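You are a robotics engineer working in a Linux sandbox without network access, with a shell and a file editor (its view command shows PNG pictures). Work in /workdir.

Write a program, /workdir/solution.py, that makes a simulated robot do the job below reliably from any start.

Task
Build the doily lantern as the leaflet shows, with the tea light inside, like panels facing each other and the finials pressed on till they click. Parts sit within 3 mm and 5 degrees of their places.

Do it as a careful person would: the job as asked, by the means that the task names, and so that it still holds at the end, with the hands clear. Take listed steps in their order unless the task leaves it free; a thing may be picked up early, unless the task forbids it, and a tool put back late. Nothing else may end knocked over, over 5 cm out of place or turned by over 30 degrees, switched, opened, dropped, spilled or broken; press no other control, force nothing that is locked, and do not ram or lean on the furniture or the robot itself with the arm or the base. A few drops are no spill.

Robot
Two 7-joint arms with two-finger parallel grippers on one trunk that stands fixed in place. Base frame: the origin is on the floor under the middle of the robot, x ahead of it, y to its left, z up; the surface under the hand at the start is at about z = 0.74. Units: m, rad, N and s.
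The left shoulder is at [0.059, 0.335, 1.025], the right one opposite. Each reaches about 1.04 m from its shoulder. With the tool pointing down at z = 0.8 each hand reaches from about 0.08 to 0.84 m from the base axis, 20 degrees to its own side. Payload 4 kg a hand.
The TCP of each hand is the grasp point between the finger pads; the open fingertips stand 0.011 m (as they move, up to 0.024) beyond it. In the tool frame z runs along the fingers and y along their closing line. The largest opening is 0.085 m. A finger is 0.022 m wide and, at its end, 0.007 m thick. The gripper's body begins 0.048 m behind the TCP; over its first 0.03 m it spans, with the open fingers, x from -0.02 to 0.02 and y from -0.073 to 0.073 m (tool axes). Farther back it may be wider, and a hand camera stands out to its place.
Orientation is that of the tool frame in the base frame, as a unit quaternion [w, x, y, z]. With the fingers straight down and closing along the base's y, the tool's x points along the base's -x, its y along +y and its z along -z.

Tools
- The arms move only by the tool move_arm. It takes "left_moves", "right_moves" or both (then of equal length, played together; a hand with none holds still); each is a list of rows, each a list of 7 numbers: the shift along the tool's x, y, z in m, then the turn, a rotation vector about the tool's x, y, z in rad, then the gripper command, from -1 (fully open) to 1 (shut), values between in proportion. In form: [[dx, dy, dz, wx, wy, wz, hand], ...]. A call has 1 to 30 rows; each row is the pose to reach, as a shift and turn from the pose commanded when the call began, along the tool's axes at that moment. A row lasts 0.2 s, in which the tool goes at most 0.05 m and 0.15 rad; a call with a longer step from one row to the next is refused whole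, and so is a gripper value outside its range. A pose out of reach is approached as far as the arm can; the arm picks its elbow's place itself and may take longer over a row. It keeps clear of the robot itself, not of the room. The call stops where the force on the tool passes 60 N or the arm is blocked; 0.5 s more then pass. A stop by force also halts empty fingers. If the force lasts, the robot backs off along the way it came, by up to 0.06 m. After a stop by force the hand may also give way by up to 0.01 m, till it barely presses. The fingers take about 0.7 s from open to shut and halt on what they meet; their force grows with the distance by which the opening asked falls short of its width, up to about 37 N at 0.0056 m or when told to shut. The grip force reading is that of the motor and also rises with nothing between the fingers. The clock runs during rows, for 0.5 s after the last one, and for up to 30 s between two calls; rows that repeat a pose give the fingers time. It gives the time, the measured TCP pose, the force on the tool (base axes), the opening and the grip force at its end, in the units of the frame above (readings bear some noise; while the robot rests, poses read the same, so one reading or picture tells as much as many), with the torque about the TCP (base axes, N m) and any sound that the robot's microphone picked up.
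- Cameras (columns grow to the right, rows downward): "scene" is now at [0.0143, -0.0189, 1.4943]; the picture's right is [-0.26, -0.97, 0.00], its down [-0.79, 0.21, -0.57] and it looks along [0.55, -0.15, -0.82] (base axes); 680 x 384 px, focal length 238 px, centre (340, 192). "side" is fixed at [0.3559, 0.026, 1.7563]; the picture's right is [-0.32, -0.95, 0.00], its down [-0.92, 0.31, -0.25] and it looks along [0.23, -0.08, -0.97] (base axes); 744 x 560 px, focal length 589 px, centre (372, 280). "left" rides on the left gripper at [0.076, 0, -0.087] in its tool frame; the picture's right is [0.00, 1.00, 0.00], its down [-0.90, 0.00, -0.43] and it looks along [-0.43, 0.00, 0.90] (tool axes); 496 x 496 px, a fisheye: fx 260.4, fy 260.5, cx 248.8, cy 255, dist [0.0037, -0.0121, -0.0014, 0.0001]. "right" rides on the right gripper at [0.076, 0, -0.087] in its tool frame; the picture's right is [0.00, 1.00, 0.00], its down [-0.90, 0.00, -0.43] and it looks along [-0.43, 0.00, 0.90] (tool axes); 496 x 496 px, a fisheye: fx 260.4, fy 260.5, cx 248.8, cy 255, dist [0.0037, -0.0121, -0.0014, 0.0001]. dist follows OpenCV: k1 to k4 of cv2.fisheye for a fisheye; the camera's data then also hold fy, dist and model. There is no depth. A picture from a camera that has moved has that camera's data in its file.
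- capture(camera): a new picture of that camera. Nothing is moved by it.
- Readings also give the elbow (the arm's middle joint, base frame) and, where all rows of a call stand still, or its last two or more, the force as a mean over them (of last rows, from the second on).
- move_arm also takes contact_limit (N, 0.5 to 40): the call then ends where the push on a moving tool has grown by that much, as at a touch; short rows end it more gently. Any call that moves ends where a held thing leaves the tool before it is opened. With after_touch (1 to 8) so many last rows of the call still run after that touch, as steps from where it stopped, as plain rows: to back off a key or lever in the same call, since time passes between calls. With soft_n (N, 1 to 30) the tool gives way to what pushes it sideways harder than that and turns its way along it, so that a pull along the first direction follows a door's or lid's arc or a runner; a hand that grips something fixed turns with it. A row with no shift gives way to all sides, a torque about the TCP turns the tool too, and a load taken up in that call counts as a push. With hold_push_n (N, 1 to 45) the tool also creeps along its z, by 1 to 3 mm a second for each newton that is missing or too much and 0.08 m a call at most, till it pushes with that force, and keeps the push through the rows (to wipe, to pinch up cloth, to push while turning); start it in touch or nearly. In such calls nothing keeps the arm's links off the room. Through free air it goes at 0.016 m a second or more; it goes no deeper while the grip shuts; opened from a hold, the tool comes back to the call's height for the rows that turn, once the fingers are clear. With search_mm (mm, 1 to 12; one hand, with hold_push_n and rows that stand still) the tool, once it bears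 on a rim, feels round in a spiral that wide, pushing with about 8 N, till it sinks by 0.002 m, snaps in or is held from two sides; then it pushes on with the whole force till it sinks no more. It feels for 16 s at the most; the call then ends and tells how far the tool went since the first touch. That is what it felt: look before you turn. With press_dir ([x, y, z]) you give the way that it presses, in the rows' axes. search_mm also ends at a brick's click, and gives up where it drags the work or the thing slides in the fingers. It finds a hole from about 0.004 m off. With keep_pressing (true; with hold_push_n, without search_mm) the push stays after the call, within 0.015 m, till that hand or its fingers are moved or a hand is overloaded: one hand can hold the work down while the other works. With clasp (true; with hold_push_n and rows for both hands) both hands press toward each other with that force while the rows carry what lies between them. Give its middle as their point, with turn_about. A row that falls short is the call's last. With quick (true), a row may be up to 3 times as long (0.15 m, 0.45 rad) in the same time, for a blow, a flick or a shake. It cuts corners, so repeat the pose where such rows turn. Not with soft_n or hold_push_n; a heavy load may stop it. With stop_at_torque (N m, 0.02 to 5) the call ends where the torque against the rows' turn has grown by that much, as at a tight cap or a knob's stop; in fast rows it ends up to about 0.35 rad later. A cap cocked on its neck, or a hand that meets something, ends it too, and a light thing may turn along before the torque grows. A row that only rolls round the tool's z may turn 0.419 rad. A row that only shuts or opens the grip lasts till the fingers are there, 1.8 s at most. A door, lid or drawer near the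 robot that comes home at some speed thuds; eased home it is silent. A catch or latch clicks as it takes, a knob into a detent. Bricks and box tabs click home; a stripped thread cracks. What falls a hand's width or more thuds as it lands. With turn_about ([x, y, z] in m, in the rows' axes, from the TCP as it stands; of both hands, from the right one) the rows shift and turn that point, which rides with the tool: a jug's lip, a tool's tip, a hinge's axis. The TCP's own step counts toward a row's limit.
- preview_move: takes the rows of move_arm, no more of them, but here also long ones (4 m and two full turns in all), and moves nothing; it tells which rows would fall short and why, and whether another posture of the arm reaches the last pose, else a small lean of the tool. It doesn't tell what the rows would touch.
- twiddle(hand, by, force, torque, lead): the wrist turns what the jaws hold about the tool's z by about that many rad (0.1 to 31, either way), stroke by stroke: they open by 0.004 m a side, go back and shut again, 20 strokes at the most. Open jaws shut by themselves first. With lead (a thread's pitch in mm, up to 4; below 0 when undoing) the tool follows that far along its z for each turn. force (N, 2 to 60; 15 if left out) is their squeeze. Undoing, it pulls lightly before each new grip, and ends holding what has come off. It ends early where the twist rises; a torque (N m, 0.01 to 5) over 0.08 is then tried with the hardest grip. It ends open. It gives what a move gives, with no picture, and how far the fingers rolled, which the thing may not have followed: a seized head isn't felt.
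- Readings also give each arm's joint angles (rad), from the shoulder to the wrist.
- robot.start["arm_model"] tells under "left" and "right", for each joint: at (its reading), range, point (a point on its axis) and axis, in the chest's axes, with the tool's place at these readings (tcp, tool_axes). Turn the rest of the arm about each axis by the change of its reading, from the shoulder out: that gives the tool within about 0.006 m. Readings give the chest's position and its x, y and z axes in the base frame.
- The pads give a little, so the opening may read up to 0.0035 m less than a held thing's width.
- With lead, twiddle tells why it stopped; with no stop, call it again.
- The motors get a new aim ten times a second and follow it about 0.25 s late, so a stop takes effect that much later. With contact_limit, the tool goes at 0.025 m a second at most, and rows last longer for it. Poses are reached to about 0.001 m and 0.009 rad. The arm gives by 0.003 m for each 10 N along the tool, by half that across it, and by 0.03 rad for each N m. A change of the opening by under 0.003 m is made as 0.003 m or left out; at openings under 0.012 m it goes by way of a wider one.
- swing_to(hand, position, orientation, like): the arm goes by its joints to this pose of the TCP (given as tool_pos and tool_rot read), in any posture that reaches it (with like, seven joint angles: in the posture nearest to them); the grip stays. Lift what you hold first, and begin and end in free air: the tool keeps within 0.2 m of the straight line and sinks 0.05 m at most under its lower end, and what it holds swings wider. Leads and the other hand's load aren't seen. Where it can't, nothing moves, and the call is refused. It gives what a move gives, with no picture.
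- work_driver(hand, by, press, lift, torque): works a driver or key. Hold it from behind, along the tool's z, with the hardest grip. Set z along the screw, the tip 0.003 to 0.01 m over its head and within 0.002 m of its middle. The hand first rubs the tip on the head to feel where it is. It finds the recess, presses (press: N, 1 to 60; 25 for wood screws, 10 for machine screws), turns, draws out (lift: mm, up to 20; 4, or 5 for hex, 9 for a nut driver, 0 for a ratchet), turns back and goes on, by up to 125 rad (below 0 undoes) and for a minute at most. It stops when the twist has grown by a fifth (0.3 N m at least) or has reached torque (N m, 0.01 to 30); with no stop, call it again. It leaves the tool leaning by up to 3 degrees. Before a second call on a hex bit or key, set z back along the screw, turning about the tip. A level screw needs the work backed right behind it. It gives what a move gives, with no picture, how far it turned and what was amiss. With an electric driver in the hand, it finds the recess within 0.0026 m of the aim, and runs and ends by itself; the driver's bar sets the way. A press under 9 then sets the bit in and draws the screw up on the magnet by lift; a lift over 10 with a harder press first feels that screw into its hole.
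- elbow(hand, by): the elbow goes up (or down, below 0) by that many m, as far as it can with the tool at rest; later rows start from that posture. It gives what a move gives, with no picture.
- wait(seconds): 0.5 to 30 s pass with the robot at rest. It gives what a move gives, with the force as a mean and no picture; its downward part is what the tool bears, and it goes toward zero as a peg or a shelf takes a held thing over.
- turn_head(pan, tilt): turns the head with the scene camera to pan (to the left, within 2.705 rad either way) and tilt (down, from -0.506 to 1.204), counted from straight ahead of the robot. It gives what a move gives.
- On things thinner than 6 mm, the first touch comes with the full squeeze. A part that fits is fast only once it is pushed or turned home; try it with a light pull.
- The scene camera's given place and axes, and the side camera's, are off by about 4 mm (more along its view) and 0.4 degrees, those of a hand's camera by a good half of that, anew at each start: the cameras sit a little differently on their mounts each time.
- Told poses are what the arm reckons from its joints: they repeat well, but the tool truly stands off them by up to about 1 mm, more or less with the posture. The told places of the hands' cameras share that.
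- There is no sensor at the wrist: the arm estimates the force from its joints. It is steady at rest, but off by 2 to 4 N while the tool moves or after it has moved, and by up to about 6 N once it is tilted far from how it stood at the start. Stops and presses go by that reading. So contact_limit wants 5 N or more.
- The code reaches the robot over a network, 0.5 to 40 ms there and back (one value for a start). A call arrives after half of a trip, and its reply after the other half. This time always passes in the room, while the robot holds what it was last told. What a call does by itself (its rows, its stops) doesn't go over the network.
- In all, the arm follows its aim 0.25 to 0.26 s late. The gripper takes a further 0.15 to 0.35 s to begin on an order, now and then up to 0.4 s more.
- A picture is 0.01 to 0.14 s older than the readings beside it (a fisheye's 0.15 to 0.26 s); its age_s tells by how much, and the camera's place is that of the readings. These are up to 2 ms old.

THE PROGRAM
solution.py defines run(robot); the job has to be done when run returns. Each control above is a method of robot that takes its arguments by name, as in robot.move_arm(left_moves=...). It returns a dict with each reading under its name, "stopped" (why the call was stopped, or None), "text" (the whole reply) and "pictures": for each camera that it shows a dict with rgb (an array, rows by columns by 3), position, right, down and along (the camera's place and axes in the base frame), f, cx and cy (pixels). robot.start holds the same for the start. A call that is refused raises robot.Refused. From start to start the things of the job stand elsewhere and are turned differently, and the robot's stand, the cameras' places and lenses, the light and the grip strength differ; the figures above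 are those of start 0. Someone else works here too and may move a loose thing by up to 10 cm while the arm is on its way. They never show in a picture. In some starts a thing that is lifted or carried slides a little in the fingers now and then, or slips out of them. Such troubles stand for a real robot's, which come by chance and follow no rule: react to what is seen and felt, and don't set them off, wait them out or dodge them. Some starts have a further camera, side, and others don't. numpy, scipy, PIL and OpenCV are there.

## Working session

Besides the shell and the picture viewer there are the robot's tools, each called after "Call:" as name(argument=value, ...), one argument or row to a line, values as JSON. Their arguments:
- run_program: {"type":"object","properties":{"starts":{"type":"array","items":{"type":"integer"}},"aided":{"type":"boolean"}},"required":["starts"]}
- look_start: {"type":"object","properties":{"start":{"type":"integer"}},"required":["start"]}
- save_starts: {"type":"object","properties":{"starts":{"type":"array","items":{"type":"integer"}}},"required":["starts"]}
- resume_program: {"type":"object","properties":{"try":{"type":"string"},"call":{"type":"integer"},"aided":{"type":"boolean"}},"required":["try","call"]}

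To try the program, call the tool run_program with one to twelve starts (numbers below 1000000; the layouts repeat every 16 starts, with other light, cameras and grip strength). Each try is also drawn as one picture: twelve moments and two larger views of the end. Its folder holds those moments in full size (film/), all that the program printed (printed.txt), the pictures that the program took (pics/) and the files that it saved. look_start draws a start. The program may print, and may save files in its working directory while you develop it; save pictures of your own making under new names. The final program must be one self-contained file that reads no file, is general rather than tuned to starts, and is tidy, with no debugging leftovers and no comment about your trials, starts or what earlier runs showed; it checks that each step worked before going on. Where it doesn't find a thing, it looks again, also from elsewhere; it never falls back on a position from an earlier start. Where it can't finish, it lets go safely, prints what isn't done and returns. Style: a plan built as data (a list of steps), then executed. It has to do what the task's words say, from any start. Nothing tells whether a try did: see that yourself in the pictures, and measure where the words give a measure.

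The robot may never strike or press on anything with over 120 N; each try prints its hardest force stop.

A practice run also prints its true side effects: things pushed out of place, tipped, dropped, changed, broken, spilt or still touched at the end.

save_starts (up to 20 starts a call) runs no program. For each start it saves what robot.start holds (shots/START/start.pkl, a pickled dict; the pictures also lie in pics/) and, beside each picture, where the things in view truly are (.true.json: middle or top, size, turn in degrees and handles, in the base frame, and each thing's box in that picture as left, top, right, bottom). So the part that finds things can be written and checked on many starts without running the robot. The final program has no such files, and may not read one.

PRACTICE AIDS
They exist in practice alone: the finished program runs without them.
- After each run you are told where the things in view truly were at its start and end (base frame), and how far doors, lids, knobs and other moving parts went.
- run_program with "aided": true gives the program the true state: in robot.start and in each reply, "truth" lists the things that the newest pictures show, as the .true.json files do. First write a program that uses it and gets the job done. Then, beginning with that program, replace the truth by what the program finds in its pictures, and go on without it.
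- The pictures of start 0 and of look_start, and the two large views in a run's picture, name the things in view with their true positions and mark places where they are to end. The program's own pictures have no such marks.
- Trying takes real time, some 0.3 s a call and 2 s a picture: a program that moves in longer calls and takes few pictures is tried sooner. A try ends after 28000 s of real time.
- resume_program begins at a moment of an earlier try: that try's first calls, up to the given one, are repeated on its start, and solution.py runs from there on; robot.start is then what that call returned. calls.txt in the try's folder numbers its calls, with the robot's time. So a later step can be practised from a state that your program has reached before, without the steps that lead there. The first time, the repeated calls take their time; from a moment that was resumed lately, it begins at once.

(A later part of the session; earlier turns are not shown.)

```bash
cd /workdir/dev; cat p2_view.py p3_arm.py
```

```text
# ---------------------------------------------------------------- pictures and the fitting of shapes to them

PLAIN_TOP = np.array([(.28, -.57), (.98, .45)])


class Mount:
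    """How a camera truly sits, counted from where it is said to sit."""

    def __init__(self):
        self.local = np.eye(4)


class View:
    """One picture, with its camera and the state of both hands."""

    def __init__(self, camera, picture, mount, tools, widths):
        self.camera, self.mount, self.tools, self.widths = camera, mount, tools, widths
        axes = np.column_stack([picture[k] for k in ('right', 'down', 'along')])
        self.told = pose(picture['position'], Rotation.from_matrix(axes).as_matrix())
        self.local = np.eye(4)
        self.focal = np.array([picture['f'], picture.get('fy', picture['f'])], float)
        self.centre = np.array([picture['cx'], picture['cy']], float)
        self.dist = np.array(picture['dist']) if picture.get('model') == 'fisheye' else None
        self.rgb = np.asarray(picture['rgb'], np.float32)
        self.size = np.array(self.rgb.shape[1::-1])
        self.image = self.rgb / self.white()
        self.linear = self.image ** 2.2
        self.hidden = None

    def white(self):
        """The colour of the table top, the commonest light colour in the picture."""
        pixels = self.rgb[::4, ::4].reshape(-1, 3)
        light = pixels[pixels.min(1) > 0.6 * np.percentile(pixels.min(1), 90)]
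        return np.maximum(np.median(light, axis=0), 1) if len(light) else np.ones(3, np.float32)

    def classes(self):
        """The material that each pixel's colour suggests."""
        r, g, b = np.moveaxis(cv2.GaussianBlur(self.image, (0, 0), 0.6) + 0.03, 2, 0)
        u, w, light = np.log(g / r), np.log(b / g), np.maximum(r, b)
        strength, hue = np.hypot(u, w), np.arctan2(w, u) / DEG
        grey = strength < 0.055 + 0.025 / light
        return np.select([grey & (light > 0.55), grey, light < 0.24, (hue > -60) & (hue < 20),
                          (hue >= 20) & (hue < 100), (hue >= 100) | (hue < -176), (w < -0.45) & (hue > -122),
                          (hue > -133) & (light > 0.42)],
                         [WHITE, BLACK, DARK, TEAL, BLUE, PINK, BRASS, TAN], BROWN).astype(np.uint8)

    def hide(self, bodies):
        """Marks the pixels in which a gripper or one of these bodies stands."""
        pixels = np.moveaxis(np.mgrid[2:self.size[1]:4, 2:self.size[0]:4][::-1], 0, -1)
        index = cast(self.placed(bodies), self.eye, self.rays(pixels.reshape(-1, 2)))[2].reshape(pixels.shape[:2])
        mask = ndimage.binary_dilation(index >= len(bodies), iterations=2) | ndimage.binary_dilation(index >= 0)
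        self.hidden = cv2.resize(mask.astype(np.uint8), tuple(map(int, self.size)), interpolation=cv2.INTER_NEAREST) > 0

    @property
    def T(self):
        return self.told @ self.mount.local @ self.local

    @property
    def eye(self):
        return self.T[:3, 3]

    def placed(self, bodies):
        """The shapes and poses of these bodies and of both grippers when the picture was taken."""
        return ([(b.shape, b.seen_at(self)) for b in bodies]
                + [(hand_shape(round(self.widths[name], 3)), T) for name, T in self.tools.items()])

    def shows(self, bodies, points):
        return in_sight(self.placed(bodies), self.eye, points) & self.inside(self.project(points))

    def bend(self, angle):
        return angle * (1 + sum(k * angle ** (2 * i + 2) for i, k in enumerate(self.dist)))

    def project(self, points):
        c = apply(inv(self.T), points)
        r = np.maximum(norm(c[..., :2]), 1e-9)
        angle = np.minimum(np.arctan2(r, c[..., 2]), 1.45)
        radius = np.tan(angle) if self.dist is None else self.bend(angle)
        return c[..., :2] * (radius / r)[..., None] * self.focal + self.centre

    def rays(self, pixels):
        d = (np.asarray(pixels, float) - self.centre) / self.focal
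        radius = np.maximum(norm(d), 1e-9)
        if self.dist is None:
            angle = np.arctan(radius)
        else:
            grid = np.linspace(0, 1.45, 600)
            angle = np.interp(radius, self.bend(grid), grid)
        c = np.concatenate([d * (np.sin(angle) / radius)[..., None], np.cos(angle)[..., None]], -1)
        return c @ self.T[:3, :3].T

    def onto(self, pixels, height):
        """Where the rays of these pixels meet a level plane."""
        rays, origin = self.rays(pixels), self.eye
        return origin + rays * ((height - origin[2]) / np.minimum(rays[..., 2], -1e-3))[..., None]

    def inside(self, pixels, margin=4):
        ok = np.all((pixels > margin) & (pixels < self.size - 1 - margin), -1)
        return ok if self.dist is None else ok & (norm((pixels - self.centre) / self.focal) < 0.99)

    def sample(self, pixels, image=None):
        image = self.image if image is None else image
        at = [pixels[..., 1], pixels[..., 0]]
        if image.ndim == 2:
            return ndimage.map_coordinates(image, at, order=1, mode='nearest')
        return np.stack([self.sample(pixels, image[..., c]) for c in range(image.shape[2])], -1)


def find_edges(view, body, scene, reach):
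    """Looks for the body's outline within reach pixels of where its pose puts it.

    Returns the outline samples that should be visible (in the body's frame), their normals in the
    picture, the pixels at which an edge was found, and a weight that is 0 where there was none.
    """
    T, eye, edges = body.seen_at(view), view.eye, body.shape.edges
    sight = unit(apply(inv(T), eye) - edges[:, 0])
    facing = np.einsum('nij,nj->ni', edges[:, 2:], sight)
    keep = (facing.max(1) > 0) & (facing.min(1) <= 0) & (norm(np.cross(edges[:, 1], sight)) > 0.25)
    keep &= view.inside(view.project(apply(T, edges[:, 0])), reach + 3)
    edges, inner = edges[keep], body.shape.edge_materials[keep]
    points = apply(T, edges[:, 0])
    pixels = view.project(points)
    tangent = unit(view.project(apply(T, edges[:, 0] + 1e-5 * edges[:, 1])) - pixels)
    normal = tangent[:, ::-1] * (1, -1)
    outward = view.project(apply(T, edges[:, 0] + 1e-5 * (edges[:, 2] + edges[:, 3]))) - pixels
    normal *= np.sign(np.sum(normal * outward, 1))[:, None]
    probes = pixels + normal * np.array([-2.5, -0.4, 0.7, 2.5])[:, None, None]
    hits = cast(view.placed(scene), eye, view.rays(probes.reshape(-1, 2)))
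    depth, material, index = [a.reshape(4, -1) for a in hits]
    own = index == scene.index(body)
    keep = own[1] & (material[1] == inner) & (material[2] == material[3])
    keep &= np.all(own | (depth > norm(points - eye) - 2 * MM), 0)
    keep &= np.abs(depth[1] - norm(points - eye)) < 12 * MM
    step = COLOURS[material[2]] - COLOURS[inner]
    ground = view.onto(pixels, TABLE)[:, :2]
    busy = np.where(index[2] < 0, np.any((ground < PLAIN_TOP[0]) | (ground > PLAIN_TOP[1]), 1), material[2] == WHITE)
    keep &= norm(step) > 0.1
    edges, pixels, tangent, normal, step, busy = [a[keep] for a in (edges, pixels, tangent, normal, step, busy)]
    offsets = np.arange(-reach - 1.5, reach + 1.51, 0.5)
    grid = (pixels[:, None, None] + normal[:, None, None] * offsets[:, None, None]
            + tangent[:, None, None] * np.array([-1.5, -0.5, 0.5, 1.5])[:, None])
    profile = view.sample(grid).mean(2)
    change = profile[:, 3:] - profile[:, :-3]
    slope = np.where(busy[:, None], norm(change), np.einsum('nsc,nc->ns', change, unit(step)))
    pale = (inner == WAX)[keep]
    slope[pale] = 3 * np.abs(slope[pale])
    offsets = offsets[:-3] + 0.75
    mid = slope[:, 1:-1]
    peaks = np.where((mid >= slope[:, :-2]) & (mid >= slope[:, 2:]), mid, 0)
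    strength = np.minimum(peaks, 0.6 * norm(step)[:, None] + 0.1 * peaks)
    best = np.argmax(strength * np.exp(-0.5 * (offsets[1:-1] / reach) ** 2), 1)
    rows = np.arange(len(best))
    light = view.sample(grid, view.linear).mean(2)
    rise = light[:, 3:] - light[:, :-3]
    around = np.clip(best[:, None] + np.arange(-1, 4), 0, len(offsets) - 1)
    rise = np.einsum('nsc,nc->ns', rise[rows[:, None], around], unit(rise[rows, best + 1]))
    top = np.argmax(rise[:, 1:-1], 1)
    a, b, c = (rise[rows, top + k] for k in range(3))
    shift = offsets[around[rows, top + 1]] + np.clip(0.25 * (c - a) / np.maximum(2 * b - a - c, 1e-6), -0.3, 0.3)
    weight = np.clip((peaks[rows, best] - 0.03) / 0.12, 0, 1)
    return edges[:, 0], normal, pixels + normal * shift[:, None], weight


def screw_rows(T, points, gradient):
    """Derivative of residuals by a small shift and turn in the axes of T."""
    return np.hstack([gradient @ T[:3, :3], np.cross(points - T[:3, 3], gradient) @ T[:3, :3]])


def spread(shift, angle):
    """Prior deviations of a pose: mm along and degrees about its own axes."""
    return np.concatenate([np.broadcast_to(shift, 3) * MM, np.broadcast_to(angle, 3) * DEG])


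def fit(views, free, scene, anchors=(), reaches=(6, 4, 2.5, 2)):
    """Fits poses to the edges in the views.

    free maps bodies, mounts and views to prior deviations; anchors are bodies whose edges count
    although they stay. Returns for each body the share of its outline that was found.
    """
    items = list(free)
    slot = {item: slice(6 * i, 6 * i + 6) for i, item in enumerate(items)}
    start = {item: item.local.copy() for item in items}
    prior = 1 / np.concatenate([free[item] for item in items]) ** 2
    bodies = [b for b in items if isinstance(b, Body)] + list(anchors)
    scene = list(scene) + [b for b in bodies if b not in scene]
    for reach in reaches:
        found = [(v, b) + find_edges(v, b, scene, reach) for v in views for b in bodies]
        found = [f for f in found if len(f[2])]
        for scale in (reach / 2, reach / 3, reach / 4, reach / 4):
            drift = np.concatenate([np.r_[D[:3, 3], rotvec(D)] for D in (inv(start[i]) @ i.local for i in items)])
            H, g = np.diag(prior), prior * drift
            tally = {b: np.zeros(2) for b in bodies}
            for view, body, local, normal, target, weight in found:
                T = body.seen_at(view)
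                points = apply(T, local)
                moved = view.project(points + 1e-6 * np.vstack([np.zeros(3), np.eye(3)])[:, None])
                miss = np.sum((moved[0] - target) * normal, 1)
                gradient = np.sum((moved[1:] - moved[0]) * normal, 2).T / 1e-6
                J = np.zeros((len(miss), len(g)))
                for item in set(body.lineage()).intersection(slot):
                    J[:, slot[item]] = screw_rows(item.seen_at(view), points, gradient)
                for item in {view, view.mount}.intersection(slot):
                    J[:, slot[item]] = -screw_rows(view.T, points, gradient)
                w = weight / (1 + (miss / scale) ** 2) ** 2
                H, g = H + J.T @ (J * w[:, None]), g + J.T @ (w * miss)
                tally[body] += np.sum((weight > 0.1) / (1 + miss ** 4)), len(miss)
            delta = -np.linalg.solve(H, g)
            for item in items:
                d = delta[slot[item]]
                item.local = item.local @ pose(d[:3], rotation(d[3:]))
    return {b: t[0] / max(t[1], 8) for b, t in tally.items()}


# ---------------------------------------------------------------- the arms

SWAYS = [(0, 0, 0), (1, 0, 0), (0, 1, 0), (-1, 0, 0), (0, -1, 0), (1, 1, 0), (-1, -1, 0)]


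class Trouble(Exception):
    """A step did not go as planned."""


class Astray(Trouble):
    """A thing is not where it was thought to be."""

    def __init__(self, body, why):
        super().__init__(f'the {body.name} {why}')
        self.body = body


def rotations(axis, angles):
    return Rotation.from_rotvec(np.outer(angles, axis)).as_matrix()


def zyz(R):
    return np.column_stack([np.arctan2(R[:, 1, 2], R[:, 0, 2]), np.arccos(np.clip(R[:, 2, 2], -1, 1)),
                            np.arctan2(R[:, 2, 1], -R[:, 2, 0])])


class Kinematics:
    """Forward and inverse kinematics of one arm, good enough to choose among its postures."""

    SWIVELS = np.arange(-60, 61, 7.5) * DEG

    def __init__(self, model, chest):
        self.rest, self.range = np.array(model['at']), np.array(model['range'])
        self.points = apply(chest, model['point'])
        self.axes = unit(np.array(model['axis']) @ chest[:3, :3].T)
        self.tool = chest @ pose(model['tcp'], Rotation.from_matrix(np.array(model['tool_axes']).T).as_matrix())
        joints, axes, tool = [a[0] for a in self.forward(np.zeros((1, 7)))]
        self.signs = np.sign([axes[i, 1 if i % 2 else 2] for i in range(7)])
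        self.upright = tool[:3, :3]
        self.shoulder = np.r_[joints[0, :2], joints[1, 2]]
        self.upper, self.fore, self.wrist = np.diff(np.r_[joints[1::2, 2], tool[2, 3]])

    def forward(self, q):
        """Joint points, joint axes and tool poses for rows of joint angles."""
        T = np.tile(np.eye(4), (len(q), 1, 1))
        joints, axes = [], []
        for point, axis, angles in zip(self.points, self.axes, (q - self.rest).T):
            joints.append(T[:, :3, :3] @ point + T[:, :3, 3])
            axes.append(T[:, :3, :3] @ axis)
            step = np.tile(np.eye(4), (len(q), 1, 1))
            step[:, :3, :3] = rotations(axis, angles)
            step[:, :3, 3] = point - step[:, :3, :3] @ point
            T = T @ step
        return np.stack(joints, 1), np.stack(axes, 1), T @ self.tool

    def inverse(self, T):
        """For each swivel of the elbow: joint angles, elbow, wrist and the least room left to a limit."""
        wrist = T[:3, 3] - self.wrist * T[:3, 2]
        span, along = norm(wrist - self.shoulder), unit(wrist - self.shoulder)
        bend = np.arccos(np.clip((span ** 2 - self.upper ** 2 - self.fore ** 2) / (2 * self.upper * self.fore),
                                 -1, 0.9999))
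        rise = np.arctan2(self.fore * np.sin(bend), self.upper + self.fore * np.cos(bend))
        up = unit(EZ - along[2] * along)
        out = np.outer(np.cos(self.SWIVELS), up) + np.outer(np.sin(self.SWIVELS), np.cross(up, along))
        z, y = np.cos(rise) * along + np.sin(rise) * out, np.cross(out, along)
        upper = np.stack([np.cross(y, z), y, z], -1)
        hand = np.swapaxes(upper @ rotation(EY * bend), 1, 2) @ T[:3, :3] @ self.upright.T
        shoulder = zyz(upper)
        back = np.abs(shoulder[:, 0]) + np.abs(shoulder[:, 2]) > np.pi
        shoulder[back] = wrap(shoulder[back] * (1, -1, 1) + (np.pi, 0, np.pi))
        q = np.column_stack([shoulder, np.full(len(z), bend), zyz(hand)]) * self.signs
        room = np.minimum(q - self.range[:, 0], self.range[:, 1] - q)
        room[:, 3] = np.minimum(room[:, 3], bend - 0.35)
        room = np.minimum(room.min(1), np.abs(q[:, [1, 5]]).min(1) - 0.05)
        return q, self.shoulder + self.upper * z, wrist, room


class Hand:
    """One arm's readings and its basic moves. T is the measured pose of the tool and aim the commanded one."""

    def __init__(self, rig, name, model, chest):
        self.rig, self.name, self.side = rig, name, 1 if name == 'left' else -1
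        self.kinematics = Kinematics(model, chest)
        self.mount, self.grip, self.aim, self.load, self.held_width = Mount(), -1.0, None, None, 0.0

    def read(self, reply):
        w, x, y, z = reply[self.name + '_tool_rot']
        self.T = pose(reply[self.name + '_tool_pos'], Rotation.from_quat([x, y, z, w]).as_matrix())
        self.q = np.array(reply[self.name + '_joint angles'])
        self.elbow = np.array(reply[self.name + '_elbow'])
        self.force = np.array(reply[self.name + '_ft_force'])
        self.width = reply[self.name + '_width']
        if self.aim is None:
            self.aim = self.T

    def seen_at(self, view):
        return view.tools[self.name]

    def play(self, path, **options):
        """One call of move_arm through these poses."""
        steps = [inv(self.aim) @ T for T in path]
        rows = [[*map(float, D[:3, 3]), *map(float, rotvec(D)), self.grip] for D in steps]
        reply = self.rig.call('move_arm', **{self.name + '_moves': rows}, **options)
        if 'hold_push_n' in options:
            self.aim = self.T
        elif reply['stopped']:
            line = [blend(A, B, s) for A, B in zip([self.aim] + path, path) for s in np.linspace(0, 1, 21)]
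            self.aim = min(line, key=lambda T: norm(T[:3, 3] - self.T[:3, 3]))
        else:
            self.aim = path[-1]
        self.check_load()
        return reply

    def move(self, *poses, step=0.03, **options):
        """Goes straight through the poses; returns why it was stopped, or None."""
        path, last = [], self.aim
        for T in poses:
            distance, angle = gap(last, T)
            n = max(1, int(np.ceil(max(distance / step, angle / min(0.13, 4 * step)))))
            path += [blend(last, T, (k + 1) / n) for k in range(n)]
            last = T
        for first in range(0, len(path), 30):
            stopped = self.play(path[first:first + 30], **options)['stopped']
            if stopped:
                return stopped

    def settle(self, T, point):
        """Goes to a pose. As the joints move in steps, it tries slight leans until a carried point is on the spot."""
        misses = [np.zeros(3)]
        for sway in SWAYS:
            self.move(shifted(turn(sway, 0.25 * DEG) @ shifted(T, -point), point - np.mean(misses, 0)))
            miss = apply(self.T @ inv(T), point) - point
            misses.append(miss + np.mean(misses, 0))
            if norm(miss[:2]) < 0.35 * MM:
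                break
        log('    settle', len(misses) - 1, (miss * 1000).round(1))

    def stay(self, n=1, **options):
        return self.play([self.aim] * n, **options)

    def open_to(self, width):
        self.grip = float(np.clip(1 - 2 * width / OPEN, -1, 1))
        self.stay()

    def swing(self, T, q):
        """Goes by the joints to a pose, in the posture nearest to q; returns why it was stopped, or None."""
        x, y, z, w = map(float, Rotation.from_matrix(T[:3, :3]).as_quat())
        stopped = self.rig.call('swing_to', hand=self.name, position=[float(v) for v in T[:3, 3]],
                                orientation=[w, x, y, z], like=[float(v) for v in q])['stopped']
        self.aim = self.T if stopped else T
        self.check_load()
        return stopped

    def check_load(self):
        body = self.load
        if body and self.width < max(self.held_width - 0.004, 0.0012):
            self.load = None
            body.put(body.T)
            raise Astray(body, 'slipped out of the fingers')


class Rig:
    """The robot: both hands and the cameras."""

    def __init__(self, robot):
        self.robot, self.clicks, start = robot, 0, robot.start
        chest = pose(start['chest position'], np.array(start['chest axes']).T)
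        self.hands = {n: Hand(self, n, start['arm_model'][n], chest) for n in ('left', 'right')}
        self.left, self.right = self.hands['left'], self.hands['right']
        self.left.other, self.right.other = self.right, self.left
        self.take(start)

    def take(self, reply):
        for hand in self.hands.values():
            hand.read(reply)

    def call(self, control, **arguments):
        reply = getattr(self.robot, control)(**arguments)
        self.take(reply)
        self.clicks += any(line.startswith('heard') and ('snap' in line or 'click' in line)
                           for line in reply['text'].splitlines())
        return reply

    def look(self, *cameras):
        """One view from each of the cameras."""
        tools = {n: h.T for n, h in self.hands.items()}
        widths = {n: h.width for n, h in self.hands.items()}
        views = []
        for camera in cameras:
            picture = self.robot.capture(camera=camera)['pictures'][camera]
            view = View(camera, picture, self.hands[camera].mount if camera in tools else Mount(), tools, widths)
            if camera in tools:
                hand = self.hands[camera]
                tools[camera] = hand.T = pose(hand.T[:3, 3], view.told @ inv(LENS))
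                view.told = hand.T @ LENS
            views.append(view)
        return views
```

```bash
cd /workdir/dev; cat p4_space.py p5_find.py
```

```text
# ---------------------------------------------------------------- free space and ways through it

LINK_RADII = np.array([.062, .052, .048])
WRIST_END = 0.135
BOX_CORNERS = np.array(list(itertools.product((0, 1), repeat=3)))


def box_distance(points, boxes):
    """For each box, the signed distance of the nearest point."""
    if not len(points):
        return np.full(len(boxes), np.inf)
    out = np.abs(points[:, None] - boxes.mean(1)) - (boxes[:, 1] - boxes[:, 0]) / 2
    return (norm(np.maximum(out, 0)) + np.minimum(out.max(-1), 0)).min(0)


def box_corners(boxes):
    return boxes[:, BOX_CORNERS, np.arange(3)]


def segment_distance(points, a, b):
    along = np.clip((points - a) @ (b - a) / norm(b - a) ** 2, 0, 1)
    return norm(points - a - along[:, None] * (b - a))


@functools.lru_cache(None)
def hand_skin(width):
    return Shape(*[box(*zip(lo, hi), BLACK, edged=False) for lo, hi in hand_boxes(width)]).skin


def arm_line(hand, T, elbow):
    """Shoulder, elbow, wrist and the end of the wrist's link."""
    return np.array([hand.kinematics.shoulder, elbow, *apply(T, [-EZ * hand.kinematics.wrist, -EZ * WRIST_END])])


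class Space:
    """What one arm has to keep clear of: things, walls, the table and, unless it is alone, the other arm."""

    def __init__(self, scene, hand, ignore=(), alone=False, sinking=0.0):
        self.hand, self.walls, self.blinds = hand, scene.walls, []
        clouds = [apply(b.T, b.shape.skin) for b in scene.bodies if not b.held and b not in ignore]
        self.links, self.link_radii = np.zeros((0, 3)), np.zeros(0)
        if not alone:
            other = hand.other
            tools = [raised(other.T, -depth) for depth in np.linspace(0, sinking, int(sinking / .04) + 1)]
            self.blinds = [(hand_shape(round(other.width, 3)), other.T)]
            clouds += [apply(T, hand_skin(round(other.width, 2))) for T in tools]
            if other.load:
                clouds.append(apply(other.load.T, other.load.shape.skin))
            lines = [arm_line(other, T, other.elbow) for T in tools]
            self.links = np.vstack([np.linspace(a, b, 12) for line in lines for a, b in zip(line, line[1:])])
            self.link_radii = np.tile(np.repeat(LINK_RADII, 12), len(lines))
        self.points = np.vstack(clouds + [np.zeros((0, 3))])

    def box_gaps(self, T, boxes):
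        """How far each box, given in the frame T, is from the nearest obstacle."""
        local = apply(inv(T), self.points)
        local = local[np.all((local > boxes[:, 0].min(0) - .03) & (local < boxes[:, 1].max(0) + .03), 1)]
        corners = apply(T, box_corners(boxes))
        gaps = [box_distance(local, boxes), corners[..., 2].min(1) - TABLE,
                (corners @ self.walls[:, :3].T + self.walls[:, 3]).min((1, 2))]
        for radius in np.unique(self.link_radii):
            gaps.append(box_distance(apply(inv(T), self.links[self.link_radii == radius]), boxes) - radius - .02)
        return np.min(gaps, 0)

    def link_gaps(self, T, elbow):
        line = arm_line(self.hand, T, elbow)
        high = self.points[self.points[:, 2] > line[1:, 2].min() - 0.1]
        gaps = []
        for a, b, radius in zip(line, line[1:], LINK_RADII):
            near = np.r_[segment_distance(high, a, b), segment_distance(self.links, a, b) - self.link_radii - .02,
                         self.walls @ np.r_[b, 1], b[2] - TABLE]
            gaps.append(near.min() - radius)
        return np.array(gaps)

    def gaps(self, T, elbow, width, load=None):
        """Clearance of each piece of the gripper, the arm and the load, a shape at a pose in the tool frame."""
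        gaps = [self.box_gaps(T, hand_boxes(width)), self.link_gaps(T, elbow)]
        if load:
            gaps.append(self.box_gaps(T @ load.local, load.shape.boxes))
        return np.concatenate(gaps)

    def posture(self, poses, widths, margin=0.0):
        """The best posture for a run of nearby poses, as its cost and the joint angles at the first one."""
        kinematics, cost, solutions = self.hand.kinematics, 0, []
        for T in poses:
            q, elbow, _, room = kinematics.inverse(T)
            to_wall = (elbow @ self.walls[:, :3].T + self.walls[:, 3]).min(1) - LINK_RADII[0]
            wrapped = np.abs(q - solutions[0][0]).max(1) > 1.2 if solutions else False
            cost = np.maximum(cost, np.where((room < 0.1) | (to_wall < 0.02) | wrapped, np.inf,
                                             3 * np.exp(-np.maximum(room, 0) / 0.15) + np.exp(-to_wall / 0.03)))
            if np.isinf(cost).all():
                return np.inf, None
            solutions.append((q, elbow))
        cost = cost + 0.4 * (kinematics.SWIVELS - 0.2 * self.hand.side) ** 2
        best = np.argmin(cost + 0.01 * np.abs(solutions[0][0] - self.hand.q).max(1))
        cost = cost[best]
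        for T, (_, elbow) in zip(poses[::-1], solutions[::-1]):
            gaps = np.min([self.gaps(T, elbow[best], width) for width in widths], 0) - margin
            gaps[[2, 3, 6, 7]] -= 0.004
            gaps[8:] -= 0.008
            if gaps.min() < 0:
                return np.inf, None
            cost += 0.3 * np.exp(-gaps / 0.005).sum() / len(poses)
        return cost, solutions[0][0][best]

    def clear(self, a, b, margin):
        """Whether the arm stays clear while its joints go from a to b."""
        hand = self.hand
        q = np.linspace(a, b, int(np.abs(b - a) @ (.7, .7, .5, .6, .35, .45, .12) / 0.02) + 2)
        joints, _, tools = hand.kinematics.forward(q)
        order = np.random.default_rng(0).permutation(len(q))
        return all(np.all(self.gaps(tools[i], joints[i, 3], hand.width, hand.load) > margin) for i in order)

    def routes(self, q):
        """Chains of postures that lead clear of everything from the present one to q, the shortest first."""
        hand, start = self.hand, self.hand.q
        joints, _, tools = hand.kinematics.forward(np.array([start, q]))
        at_ends = np.minimum(*[self.gaps(T, j[3], hand.width, hand.load) for T, j in zip(tools, joints)])
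        margin = np.minimum(at_ends - 0.004, 0.022)
        lift = -np.eye(7)[1] * hand.kinematics.signs[1]
        fold = np.eye(7)[3] * hand.kinematics.signs[3]
        chains = [[]]
        for up in [a * lift + b * fold for a, b in ((.08, 0), (.16, 0), (.26, 0), (.3, .2), (.42, .15), (.55, .35))]:
            chains += [[(start + q) / 2 + up], [start + up], [q + up], [start + up, q + up]]
        for up in (.3 * lift + .2 * fold, .55 * lift + .35 * fold):
            chains += [[start + up, np.r_[start[:k], q[k:]] + up, q + up] for k in (6, 4)]
            chains += [[start + up, np.r_[q[:k], start[k:]] + up, q + up] for k in (6, 4)]
        limits = hand.kinematics.range
        for chain in chains:
            chain = [start] + [np.clip(v, limits[:, 0] + .1, limits[:, 1] - .1) for v in chain] + [q]
            if all(self.clear(a, b, margin) for a, b in zip(chain, chain[1:])):
                yield chain


def legs(kinematics, a, b):
    """Splits a joint move into pieces over which the tool neither sags nor swings wide."""
    points = kinematics.forward(np.linspace(a, b, 15))[2][:, :3, 3]
    sag = points[[0, -1], 2].min() - points[:, 2].min()
    wide = segment_distance(points, points[0], points[-1] + 1e-6).max()
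    if sag < 0.03 and wide < 0.12:
        return [b]
    return legs(kinematics, a, (a + b) / 2) + legs(kinematics, (a + b) / 2, b)


def follow(hand, chain, T):
    """Swings through a chain of postures, the last of which has the tool at T."""
    stops = [q for a, b in zip(chain, chain[1:]) for q in legs(hand.kinematics, a, b)]
    tools = list(hand.kinematics.forward(np.array(stops))[2][:-1]) + [T]
    for q, tool in zip(stops, tools):
        stopped = hand.swing(tool, q)
        if stopped:
            raise Trouble(f'the {hand.name} arm was stopped on its way: {stopped}')


def try_routes(scene, hand, T, q):
    """Takes the tool through free air to T in the posture q, if there is a way; says whether there was."""
    for _ in range(3):
        for chain in itertools.islice(Space(scene, hand).routes(q), 4):
            try:
                follow(hand, chain, T)
                return True
            except hand.rig.robot.Refused:
                if norm(hand.q - chain[0]) > 0.02:
                    break
        else:
            break
    return False


def park(scene, hand):
    """Takes a hand to its own side, high over the table's near edge; says whether it got there."""
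    home = pose((0.38, 0.38 * hand.side, 1.08), DOWN)
    q = hand.kinematics.inverse(home)[0][len(Kinematics.SWIVELS) // 2]
    q[6] = np.clip(hand.q[6], -2.7, 2.7)
    return (norm(hand.T[:3, 3] - home[:3, 3]) < 0.03
            or try_routes(scene, hand, hand.kinematics.forward(q[None])[2][0], q))


def travel(scene, hand, T, q):
    """Parks the other arm and takes this one to T in the posture q."""
    if not park(scene, hand.other):
        park(scene, hand)
        park(scene, hand.other)
    if not (try_routes(scene, hand, T, q) or park(scene, hand) and try_routes(scene, hand, T, q)):
        raise Trouble(f'the {hand.name} arm found no free way')


def camera_at(target, distance, azimuth, pitch):
    """The tool pose at which the hand's camera looks at a point, pitched that far below the horizontal."""
    C = tool_axes(azimuth, 64.5 * DEG - pitch) @ LENS
    return pose(target - C[:3, 2] * distance, C) @ inv(LENS)


# ---------------------------------------------------------------- finding things

WOOD, YELLOW, PAPER, BARE = (BROWN, DARK), (TAN, BRASS), (PINK, BLUE), (WHITE,)


def grid(xs, ys, zs):
    return np.array(list(itertools.product(*map(np.atleast_1d, (xs, ys, zs)))))


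def face(x, y, z):
    return grid(np.linspace(-x, x, int(x / .01) + 2), np.linspace(-y, y, int(y / .01) + 2), z)


def border(x, y, z):
    points = face(x, y, z)
    return points[np.isclose(np.abs(points[:, 0]), x) | np.isclose(np.abs(points[:, 1]), y)]


def circle(radius, z):
    return np.array([(radius * np.cos(a), radius * np.sin(a), z) for a in np.arange(8) * np.pi / 4])


PANEL_PROBES = [(PAPER + (TAN,), .3, grid((-.025, 0, .025), 0, (.05, .09))),
                (PAPER, .2, grid((-.025, .025), 0, (.05, .09))),
                ((TAN,), .2, grid((-.036, .036), 0, (.05, .09)))]
PROBES = {
    'base': [(WOOD, 1, face(.058, .058, DECK)), ((DARK,), .4, grid((-PITCH, PITCH), (-PITCH, PITCH), DECK)),
             (YELLOW, .4, circle(.0206, .035)), (BARE, .6, border(.076, .076, DECK))],
    'roof': [(WOOD, 1, face(.058, .058, .007)), ((BRASS,), .6, circle(.004, .042)),
             (BARE, .6, border(.074, .074, .007))],
    'post': [((TAN,), .5, grid(0, 0, (.04, .07, .1, .125)))],
    'pink panel': PANEL_PROBES,
    'blue panel': PANEL_PROBES,
    'post rack': [(WOOD, .6, face(.022, .087, .02)), (BARE, .3, border(.040, .105, .02))],
    'panel rack': [(WOOD, .6, face(.04, .071, .0185)), (BARE, .3, border(.057, .089, .0185))],
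    'finial': [((BRASS,), 1, grid(0, 0, (.006, .010, .014))), (YELLOW, .5, grid(0, 0, (.002, .019)))],
    'tea light': [(YELLOW, 1, grid(0, 0, (.024, .028))), (BARE, 1, circle(.016, .017))],
}


def evidence(views, wanted, points):
    """How far the views agree that the points have one of the wanted colours: 1 for yes, -1 for bare table."""
    value = np.full(len(COLOURS), -0.3)
    value[[WHITE, TEAL]], value[list(wanted)] = -1, 1
    total = count = 0
    for view in views:
        pixels = view.project(points)
        column, row = np.moveaxis(np.clip(pixels.round(), 0, view.size - 1).astype(int), -1, 0)
        seen = view.classes[row, column]
        open_view = view.inside(pixels) & (seen != BLACK) & ~view.hidden[row, column]
        total, count = total + open_view * value[seen], count + open_view
    return total / np.maximum(count, min(len(views), 2))


def search(views, bodies, area, turns, cell):
    """Slides and turns a group of bodies over an area (low and high corner), best matches first.

    Yields a score up to 1 and the motion that takes the group there.
    """
    pivot = apply(bodies[0].T, bodies[0].shape.middle) * (1, 1, 0)
    layers = {}
    for body in bodies:
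        for wanted, weight, points in PROBES[body.name]:
            for p in apply(body.T, points) - pivot:
                layers.setdefault((wanted, round(p[2] / .004) * .004), []).append((*p[:2], weight / len(points)))
    probes = np.vstack(list(layers.values()))
    pad = int(norm(probes[:, :2]).max() / cell) + 2
    nx, ny = ((np.asarray(area[1]) - area[0]) / cell).astype(int) + 1
    xy = np.moveaxis(np.mgrid[-pad:nx + pad, -pad:ny + pad], 0, -1) * cell + area[0]
    scores = np.zeros((len(turns), nx, ny), np.float32)
    for (wanted, z), layer in layers.items():
        seen = evidence(views, wanted, np.dstack([xy, np.full(xy.shape[:2], z)])).astype(np.float32)
        layer = np.array(layer)
        for score, angle in zip(scores, turns):
            cells = (layer[:, :2] @ turn(EZ, angle)[:2, :2].T / cell).round().astype(int) + pad
            for (i, j), weight in zip(cells, layer[:, 2] / probes[:, 2].sum()):
                score += float(weight) * seen[i:i + nx, j:j + ny]
    scores = 0.7 * scores + 0.3 * ndimage.uniform_filter(scores, (1, 3, 3))
    best, xy = scores.max(0), xy[pad:-pad, pad:-pad]
    while best.max() > 0:
        i, j = np.unravel_index(best.argmax(), best.shape)
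        yield best[i, j], flat_pose(*xy[i, j], 0, turns[scores[:, i, j].argmax()]) @ pose(-pivot)
        best[norm(xy - xy[i, j]) < 0.6 * bodies[0].shape.radius + 0.008] = 0


def find_leaflet(views, nearest):
    """The leaflet's pose: that of the leaning plane on which the views agree best about its print."""
    feet, ys, heights = np.arange(nearest, nearest + .25, .005), np.arange(-.70, .20, .005), np.arange(.015, .2, .005)
    points = grid(feet, ys, heights).reshape(len(feet), len(ys), -1, 3)
    points[..., 0] += points[..., 2] * np.tan(LEAFLET_LEAN)
    inks = []
    for view in views:
        ink = cv2.GaussianBlur(view.image[..., 1], (0, 0), 1.2) - cv2.GaussianBlur(view.image[..., 1], (0, 0), 5)
        pixels = view.project(points + EZ * TABLE)
        inks.append(view.sample(pixels, np.clip(ink, -.08, .08) * ~view.hidden) * view.inside(pixels, 12))
    agreement = (np.sum(inks, 0) ** 2 - np.sum(np.square(inks), 0)).sum(2)
    agreement = ndimage.uniform_filter1d(agreement, int(.38 / .005), axis=1, mode='constant')
    i, j = np.unravel_index(agreement.argmax(), agreement.shape)
    return pose((feet[i], ys[j], TABLE)) @ turn(EY, LEAFLET_LEAN)


def table_edge(views):
    """How far the table goes to the right."""
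    ys = np.arange(-.45, -.95, -.005)
    bare = evidence(views, BARE, grid(np.arange(.36, .74, .02), ys, TABLE)).reshape(-1, len(ys))
    return ys[np.argmax(np.cumsum(np.percentile(bare, 70, axis=0) - 0.3))]


def groove_turn(views, post, scene):
    """The quarter turns that bring a post's x and y axes onto its grooved faces, and how sure that is."""
    across = np.array([-6.2, -1.4, -.7, 0, .7, 1.4, 6.2]) * MM
    darkness = np.zeros(4)
    for k, view in itertools.product(range(4), views):
        T = post.seen_at(view) @ turn(EZ, k * np.pi / 2)
        points = apply(T, grid(.009, across, np.arange(.04, .125, .008))).reshape(len(across), -1, 3)
        rows = view.shows(scene, points).all(0)
        pixels = view.project(points[:, rows])
        if rows.sum() > 2 and T[:3, 0] @ unit(view.eye - points.mean((0, 1))) > 0.15:
            light = view.sample(pixels).sum(-1).mean(1)
            width = norm(pixels[0] - pixels[-1]).mean()
            contrast = 1 - light[1:-1].min() / light[[0, -1]].mean()
            weight = np.clip((width - 6) / 2, 0, 1) * np.sqrt(rows.mean())
            darkness[k] += weight * np.clip(contrast / 0.1 - 1.4, -1, 1)
    scores = darkness + np.roll(darkness, -1) - darkness.sum() / 2
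    return int(scores.argmax()), np.diff(np.sort(scores))[-1]


def paper_colour(views, panel, scene):
    votes = np.zeros(len(COLOURS))
    for view in views:
        points = apply(panel.seen_at(view), grid((-.026, -.02, .02, .026), (-.0017, .0017), (.03, .06, .085, .093)))
        column, row = view.project(points[view.shows(scene, points)]).round().astype(int).T
        votes += np.bincount(view.classes[row, column], minlength=len(COLOURS))
    return 'pink panel' if votes[PINK] > votes[BLUE] else 'blue panel'
```

```bash
cd /workdir/dev; cat p6_scene.py p7_grips.py
```

```text
# ---------------------------------------------------------------- what is on the table

SURVEY = [('left', (.44, .04, 1.12), 50, 52), ('left', (.44, .04, 1.12), 0, 52), ('left', (.58, .16, 1.13), -110, 60),
          ('left', (.44, .34, 1.12), -30, 50), ('right', (.56, -.16, 1.12), -70, 58),
          ('right', (.57, -.30, 1.12), -15, 60), ('right', (.43, -.38, 1.11), 25, 54),
          ('right', (.54, -.12, 1.12), 90, 52)]
SECOND_SURVEY = [('left', (.36, .20, 1.10), 10, 45), ('left', (.52, -.05, 1.10), -40, 58),
                 ('left', (.62, .30, 1.10), -70, 50), ('right', (.36, -.15, 1.10), -25, 45),
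                 ('right', (.62, -.36, 1.10), 40, 60), ('right', (.62, -.10, 1.10), 60, 56)]
WORK_AREA = np.array([(.28, -.66), (.90, .42)])
ON_TABLE = spread((5, 5, .2), (.05, .05, 3))
LYING = turn(EY, np.pi / 2)
LEAST_SCORE = {'post rack': .5, 'panel rack': .25, 'base': .45, 'roof': .62, 'finial': .62, 'tea light': .7}


def part(name, local, parent=None):
    return Body(name, SHAPES[name], local, parent)


def level_spread(body, shift=5, angle=3):
    """Prior deviations of a body that may slide and turn on a level face."""
    up = np.abs(body.T[2, :3]) > 0.7
    return spread(np.where(up, .25, shift), np.where(up, angle, .1))


def walls(far, right):
    """The planes that bound the arms' room: one leaning back from the table at far, one upright at right."""
    back = -rotation(EY * LEAFLET_LEAN)[:, 0]
    return np.array([[*back, -back @ (far, 0, TABLE)], [0, 1, 0, -right]])


class Scene:
    """The things on the table, as far as they have been seen."""

    def __init__(self, rig):
        self.rig, self.walls = rig, walls(.74, -.58)
        lid = Shape(box((.33, .90), (-.55, .50), (.929, .930), WHITE, edged=False))
        lid.skin = thinned(lid.skin, .025)
        self.bodies = self.unknown = [Body('unseen things', lid, np.eye(4))]

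    def named(self, *names):
        return [b for b in self.bodies if b.name in names]

    def riders(self, body):
        return [b for b in self.bodies if body in b.lineage()[1:]]

    def look_from(self, hand, T):
        q = Space(self, hand, alone=True).posture([T], [hand.width])[1]
        if q is None:
            return []
        travel(self, hand, T, q)
        return self.rig.look(hand.name)

    def look_around(self, places):
        views = []
        for name, lens, azimuth, pitch in places:
            hand = self.rig.hands[name]
            views += self.look_from(hand, camera_at(np.array(lens), 0, azimuth * DEG, pitch * DEG))
        return views

    def survey(self):
        """Finds the whole kit, and how the hands' cameras sit."""
        views = self.look_around(SURVEY)
        try:
            self.identify(views)
        except Trouble:
            self.bodies = self.unknown
            self.identify(views + self.look_around(SECOND_SURVEY))
        self.read_grooves(self.posts, views)

    def is_free(self, body, T):
        """Whether a body at T would stand clear of the other things."""
        others = [b for b in self.bodies if body not in b.lineage() and not b.held]
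        points = np.vstack([apply(b.T, np.vstack([b.shape.skin, b.shape.middle])) for b in others] + [np.zeros((0, 3))])
        behind = [apply(inv(b.T), T[:3, 3]) for b in self.named('leaflet')]
        return (box_distance(apply(inv(T), points), body.shape.boxes).min() > -3 * MM
                and not any(x > 0 and abs(y) < .25 for x, y, _ in behind))

    def locate(self, views, body, area):
        """Looks for a body, with what it carries, anywhere in an area; says whether it was found."""
        group, small = [body] + self.riders(body), body.shape.radius < 0.04
        period = {'base': 90, 'roof': 90, 'tea light': 1}.get(body.name, 180) if len(group) == 1 else 360
        turns = np.arange(0, period, 30 if small else 6) * DEG
        for score, motion in itertools.islice(search(views, group, area, turns, .003 if small else .005), 12):
            if score > LEAST_SCORE[body.name] and self.is_free(body, motion @ body.T):
                body.put(motion @ body.T)
                near = body.middle[:2] + np.array([[-.012], [.012]])
                body.put(next(search(views, group, near, np.arange(-6, 7, 2) * DEG, .002))[1] @ body.T)
                return True
        return False

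    def add(self, views, name, T, area=WORK_AREA, contents=()):
        body = part(name, raised(T, TABLE))
        self.bodies = self.bodies + [body] + [part(n, local, body) for n, local in contents]
        if not self.locate(views, body, area):
            raise Trouble(f'the {name} was not found')
        return body

    def calibrate(self, views, free, anchors=(), reaches=(6, 4, 2.5)):
        hands = self.rig.hands.values()
        pads = [Body('pads', OPEN_PADS, np.eye(4), hand) for hand in hands]
        cameras = {**{h.mount: spread(2.5, .35) for h in hands}, **{v: spread(.3, .04) for v in views}}
        return fit(views, {**free, **cameras}, self.bodies, pads + list(anchors), reaches)

    def identify(self, views):
        self.bodies, upright = [], np.eye(4)
        for view in views:
            view.hide([])
        self.base, self.roof = self.add(views, 'base', upright), self.add(views, 'roof', upright)
        self.calibrate(views, {b: ON_TABLE for b in self.bodies})
        post_rack = self.add(views, 'post rack', upright,
                             contents=[('post', pose((0, .048 * k, RACK_FLOOR))) for k in np.arange(4) - 1.5])
        panel_rack = self.add(views, 'panel rack', upright,
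                              contents=[('pink panel', pose((0, .038 * k, RACK_FLOOR))) for k in np.arange(4) - 1.5])
        self.posts, self.panels = self.riders(post_rack), self.riders(panel_rack)
        free = {b: ON_TABLE for b in self.bodies if b.parent is None}
        self.calibrate(views, free, self.posts)
        for panel in self.panels:
            panel.name = paper_colour(views, panel, self.bodies)
            panel.shape = SHAPES[panel.name]
            self.best_fit(views, panel, [panel.T @ turn(EX, a * DEG) for a in (-3.5, 3.5)],
                          spread((1, .7, .3), (1, .2, 1)), (4, 2.5, 2))
        if sum(p.name == 'pink panel' for p in self.panels) != 2:
            raise Trouble('the colours of the panels could not be told apart')
        free.update({b: spread((.7, .7, .3), (.2, .2, 1)) for b in self.posts})
        free.update({b: spread((1, 1, .3), (1, .2, 1)) for b in self.panels})
        self.calibrate(views, free, reaches=(2.5, 2))
        farthest = {b: apply(b.T, b.shape.corners)[:, 0].max() for b in self.bodies}
        leaflet = part('leaflet', find_leaflet(views, max(.68, farthest[self.roof] - .03)))
        self.bodies.append(leaflet)
        self.walls = walls(max(leaflet.T[0, 3], *farthest.values()) + .04, table_edge(views))
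        area = np.array([WORK_AREA[0], (WORK_AREA[1, 0], max(post_rack.T[1, 3], panel_rack.T[1, 3]) + .06)])
        self.finials = [self.add(views, 'finial', raised(LYING, .0079), area) for _ in range(4)]
        self.tea = self.add(views, 'tea light', upright, area)
        for body in self.finials:
            self.orient(views, body)
        fit(views, {self.tea: ON_TABLE}, self.bodies, reaches=(3, 2))

    def best_fit(self, views, body, poses, deviations, reaches=(5, 3, 2)):
        """Fits a body from each of these poses and keeps the best; returns the shares of outline found."""
        results = []
        for T in poses:
            body.put(T, body.parent)
            results.append((fit(views, {body: deviations}, self.bodies, reaches=reaches)[body], body.local))
        body.local = max(results, key=first)[1]
        return [share for share, _ in results]

    def orient(self, views, body, count=6):
        """Finds which way round a small lying body points."""
        spins = [shifted(turn(EZ, a) @ shifted(body.T, -body.middle), body.middle)
                 for a in np.arange(count) * 2 * np.pi / count]
        shares = self.best_fit(views, body, spins, level_spread(body, 3, 25), (3, 2, 1.5))
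        return max(shares)

    def viewpoints(self, hand, points, azimuths, distances, pitches, space, dislike=lambda eye: 0, count=3):
        """The best few poses and postures from which a hand's camera sees the points, with their costs."""
        placed = [(b.shape, b.T) for b in self.bodies] + space.blinds
        target, options, best = points.mean(0) + EZ * 0.02, [], []
        for azimuth, distance, pitch in itertools.product(azimuths, distances, pitches):
            T = camera_at(target, distance, azimuth, pitch * DEG)
            options.append((4 * distance + dislike((T @ LENS)[:3, 3]), T))
        for cost, T in sorted(options, key=first):
            limit = best[-1][0] if len(best) == count else np.inf
            if cost < limit:
                effort, q = space.posture([T], [OPEN], margin=0.025)
                if cost + effort < limit:
                    cost += effort + 3 * (1 - in_sight(placed, (T @ LENS)[:3, 3], points).mean())
                    best = sorted(best + [(cost, hand, T, q)], key=first)[:count]
        return best

    def look_at(self, points, azimuths, distances=(.2, .25, .3), pitches=(35, 48, 60)):
        """A view of the points by the empty hand that gets the best one."""
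        options = [option for hand in self.rig.hands.values() if not hand.load for option in
                   self.viewpoints(hand, points, azimuths, distances, pitches, Space(self, hand, alone=True), count=1)]
        if not options:
            return []
        _, hand, T, q = min(options, key=first)
        hand.open_to(OPEN)
        travel(self, hand, T, q)
        return self.rig.look(hand.name)

    def confirm(self, views, body):
        """Measures a body and its carrier anew; says whether they are about where they were."""
        free = {b: level_spread(b, 1, 1) for b in body.lineage()}
        free[body.lineage()[-1]] = level_spread(body.lineage()[-1], 2.5, 10 if body.name == 'finial' else 1.5)
        free.update({v: spread(.5, .05) for v in views})
        before = body.T
        shares = fit(views, free, self.bodies)
        if body.name == 'finial':
            shares[body] = self.orient(views, body, 2)
        log('confirm', body.name, np.array(list(shares.values())).round(2), show(inv(before) @ body.T))
        return min(shares.values()) > 0.55

    def refind(self, body):
        """Looks for a thing that was moved or dropped: round its last place first, then everywhere."""
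        self.bodies = [b for b in self.bodies if body not in b.lineage()]
        group, spot = [body] + [b for b in self.posts + self.panels + [self.tea, self.roof] + self.finials
                                if body in b.lineage()[1:]], body.middle * (1, 1, 0) + EZ * TABLE
        others, views = self.bodies, []
        self.bodies = others + self.unknown
        for azimuth in (0, 110, -110):
            views += self.look_at(spot + circle(.07, .01), (azimuth + np.arange(-40, 41, 20)) * DEG, (.3, .36), (60, 75))
        self.bodies = others + group
        for view in views:
            view.hide(others)
        if not self.locate(views, body, spot[:2] + np.array([[-.14], [.14]])):
            raise Trouble(f'the {body.name} was not found again')
        if body.name == 'finial':
            self.orient(views, body)
        shares = fit(views, {body: level_spread(body)}, self.bodies, group[1:])
        log('refound', body.name, show(body.T), shares[body])

    def read_grooves(self, posts, views=()):
        """Looks at posts from their corners until it is plain which of their faces have the grooves."""
        views, unsure = list(views), list(posts)
        for side in (45, -45, 25, -25, 70, -70):
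            facing = wrap(heading(unsure[0].T[:, 0]), np.pi / 2)
            points = np.array([apply(p.T, (0, 0, PIN_TOP)) for p in unsure]) - EZ * 0.002
            fresh = self.look_at(points - EZ * 0.04, facing + (side + np.array([-10, 0, 10])) * DEG,
                                 pitches=(25, 35, 45))
            if fresh:
                fit(views + fresh, {**{p: level_spread(p, .7, 1) for p in posts}, fresh[0]: spread(1.5, .2)},
                    self.bodies, reaches=(4, 2.5, 2))
            views += fresh
            for post in list(unsure):
                quarters, certainty = groove_turn(views, post, self.bodies)
                log('groove', quarters, round(certainty, 2))
                if certainty > 0.6:
                    post.local = post.local @ turn(EZ, quarters * np.pi / 2)
                    unsure.remove(post)
            if not unsure:
                return
        raise Trouble('the grooves of a post could not be made out')


# ---------------------------------------------------------------- grips and the choice among them

class Grip:
    """Where the tool stands on a part: its fingertips reach depth past a point of the part's axis."""

    def __init__(self, azimuth, tilt, height, depth, width, opening, cost=0.0):
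        self.width, self.opening, self.widths, self.cost, self.tilt = width, opening, (width, opening), cost, tilt
        self.local = (pose(EZ * height) @ tool_axes(azimuth * DEG, tilt * DEG)
                      @ pose(EZ * (depth - tip_length(width))))


def end_grip(tilt, lowest, width, opening, cost=0.0):
    """A grip from above whose lowest pad corner is at a given height of the part."""
    return Grip(0, tilt, lowest + PAD * abs(np.sin(tilt * DEG)), 0, width, opening, cost + (tilt / 20) ** 2)


def side_grip(azimuth, tilt, radius, lowest, width, opening, cost=0.0):
    """A slanting grip from the top end that can also take the part off the table as it lies."""
    s, c = abs(np.sin(tilt * DEG)), np.cos(tilt * DEG)
    depth = (radius - 1.2 * MM - PAD * c) / s
    return Grip(azimuth, tilt, lowest + depth * c + PAD * s, depth, width, opening, cost)


PANEL_GRIPS = [Grip(0, tilt, PANEL_HEIGHT, .022, .003, .018, ((tilt - 5) / 25) ** 2)
               for tilt in (-30, -15, 0, 10, 20, 30)]
GRIPS = {
    'base': [end_grip(tilt, DECK + .001, .0436, .062) for tilt in (-16, -8, 0, 8, 16)],
    'tea light': [end_grip(tilt, .0085, .038, .056) for tilt in (-24, -16, -8, 0, 8, 16, 24)],
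    'post': [Grip(azimuth, tilt, .123, .022, .018, .034, ((tilt - 15) / 40) ** 2)
             for azimuth in (0, 90, 180, 270) for tilt in (-40, -25, 0, 10, 20, 30, 40)],
    'pink panel': PANEL_GRIPS,
    'blue panel': PANEL_GRIPS,
    'roof': [end_grip(tilt, .029, .022, .040) for tilt in (-24, -12, 0, 12, 24)],
    'finial': [side_grip(0, sign * tilt, .0079, lowest, .0158, .032, cost) for sign in (1, -1) for tilt, lowest, cost in
               ((90, -.003, 0), (80, -.002, 0), (70, -.002, 0), (58, -.004, .2), (45, -.005, .4), (32, -.004, .2))],
}
SPINS = {'base': 24, 'tea light': 24, 'post': 1, 'pink panel': 2, 'blue panel': 2, 'roof': 24, 'finial': 18}
SYMMETRY = {**SPINS, 'base': 4, 'roof': 4}
RISE = {'base': .03, 'tea light': .045, 'post': .045, 'pink panel': .04, 'blue panel': .04, 'roof': .035,
        'finial': .035}


def spins(count):
    return [turn(EZ, 2 * np.pi * k / count) for k in range(count)]


class Reach:
    """A way for a hand to be at a part: the tool's pose, the part's turn about its axis, and the posture above."""

    def __init__(self, cost=np.inf, T=None, spin=None, q=None):
        self.cost, self.T, self.spin, self.q = cost, T, spin, q


def reach(space, T, hold, widths, turns, rise):
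    """The best way to have a part at T, turned in one of the ways given, with the tool at hold on it."""
    best = Reach()
    for spin in turns:
        tool = T @ spin @ hold
        if tool[2, 2] < 0.1 and abs(tool[2, 1]) < 0.15:
            cost, q = space.posture([raised(tool, rise), tool], widths)
            if cost < best.cost:
                best = Reach(cost, tool, spin, q)
    return best
```

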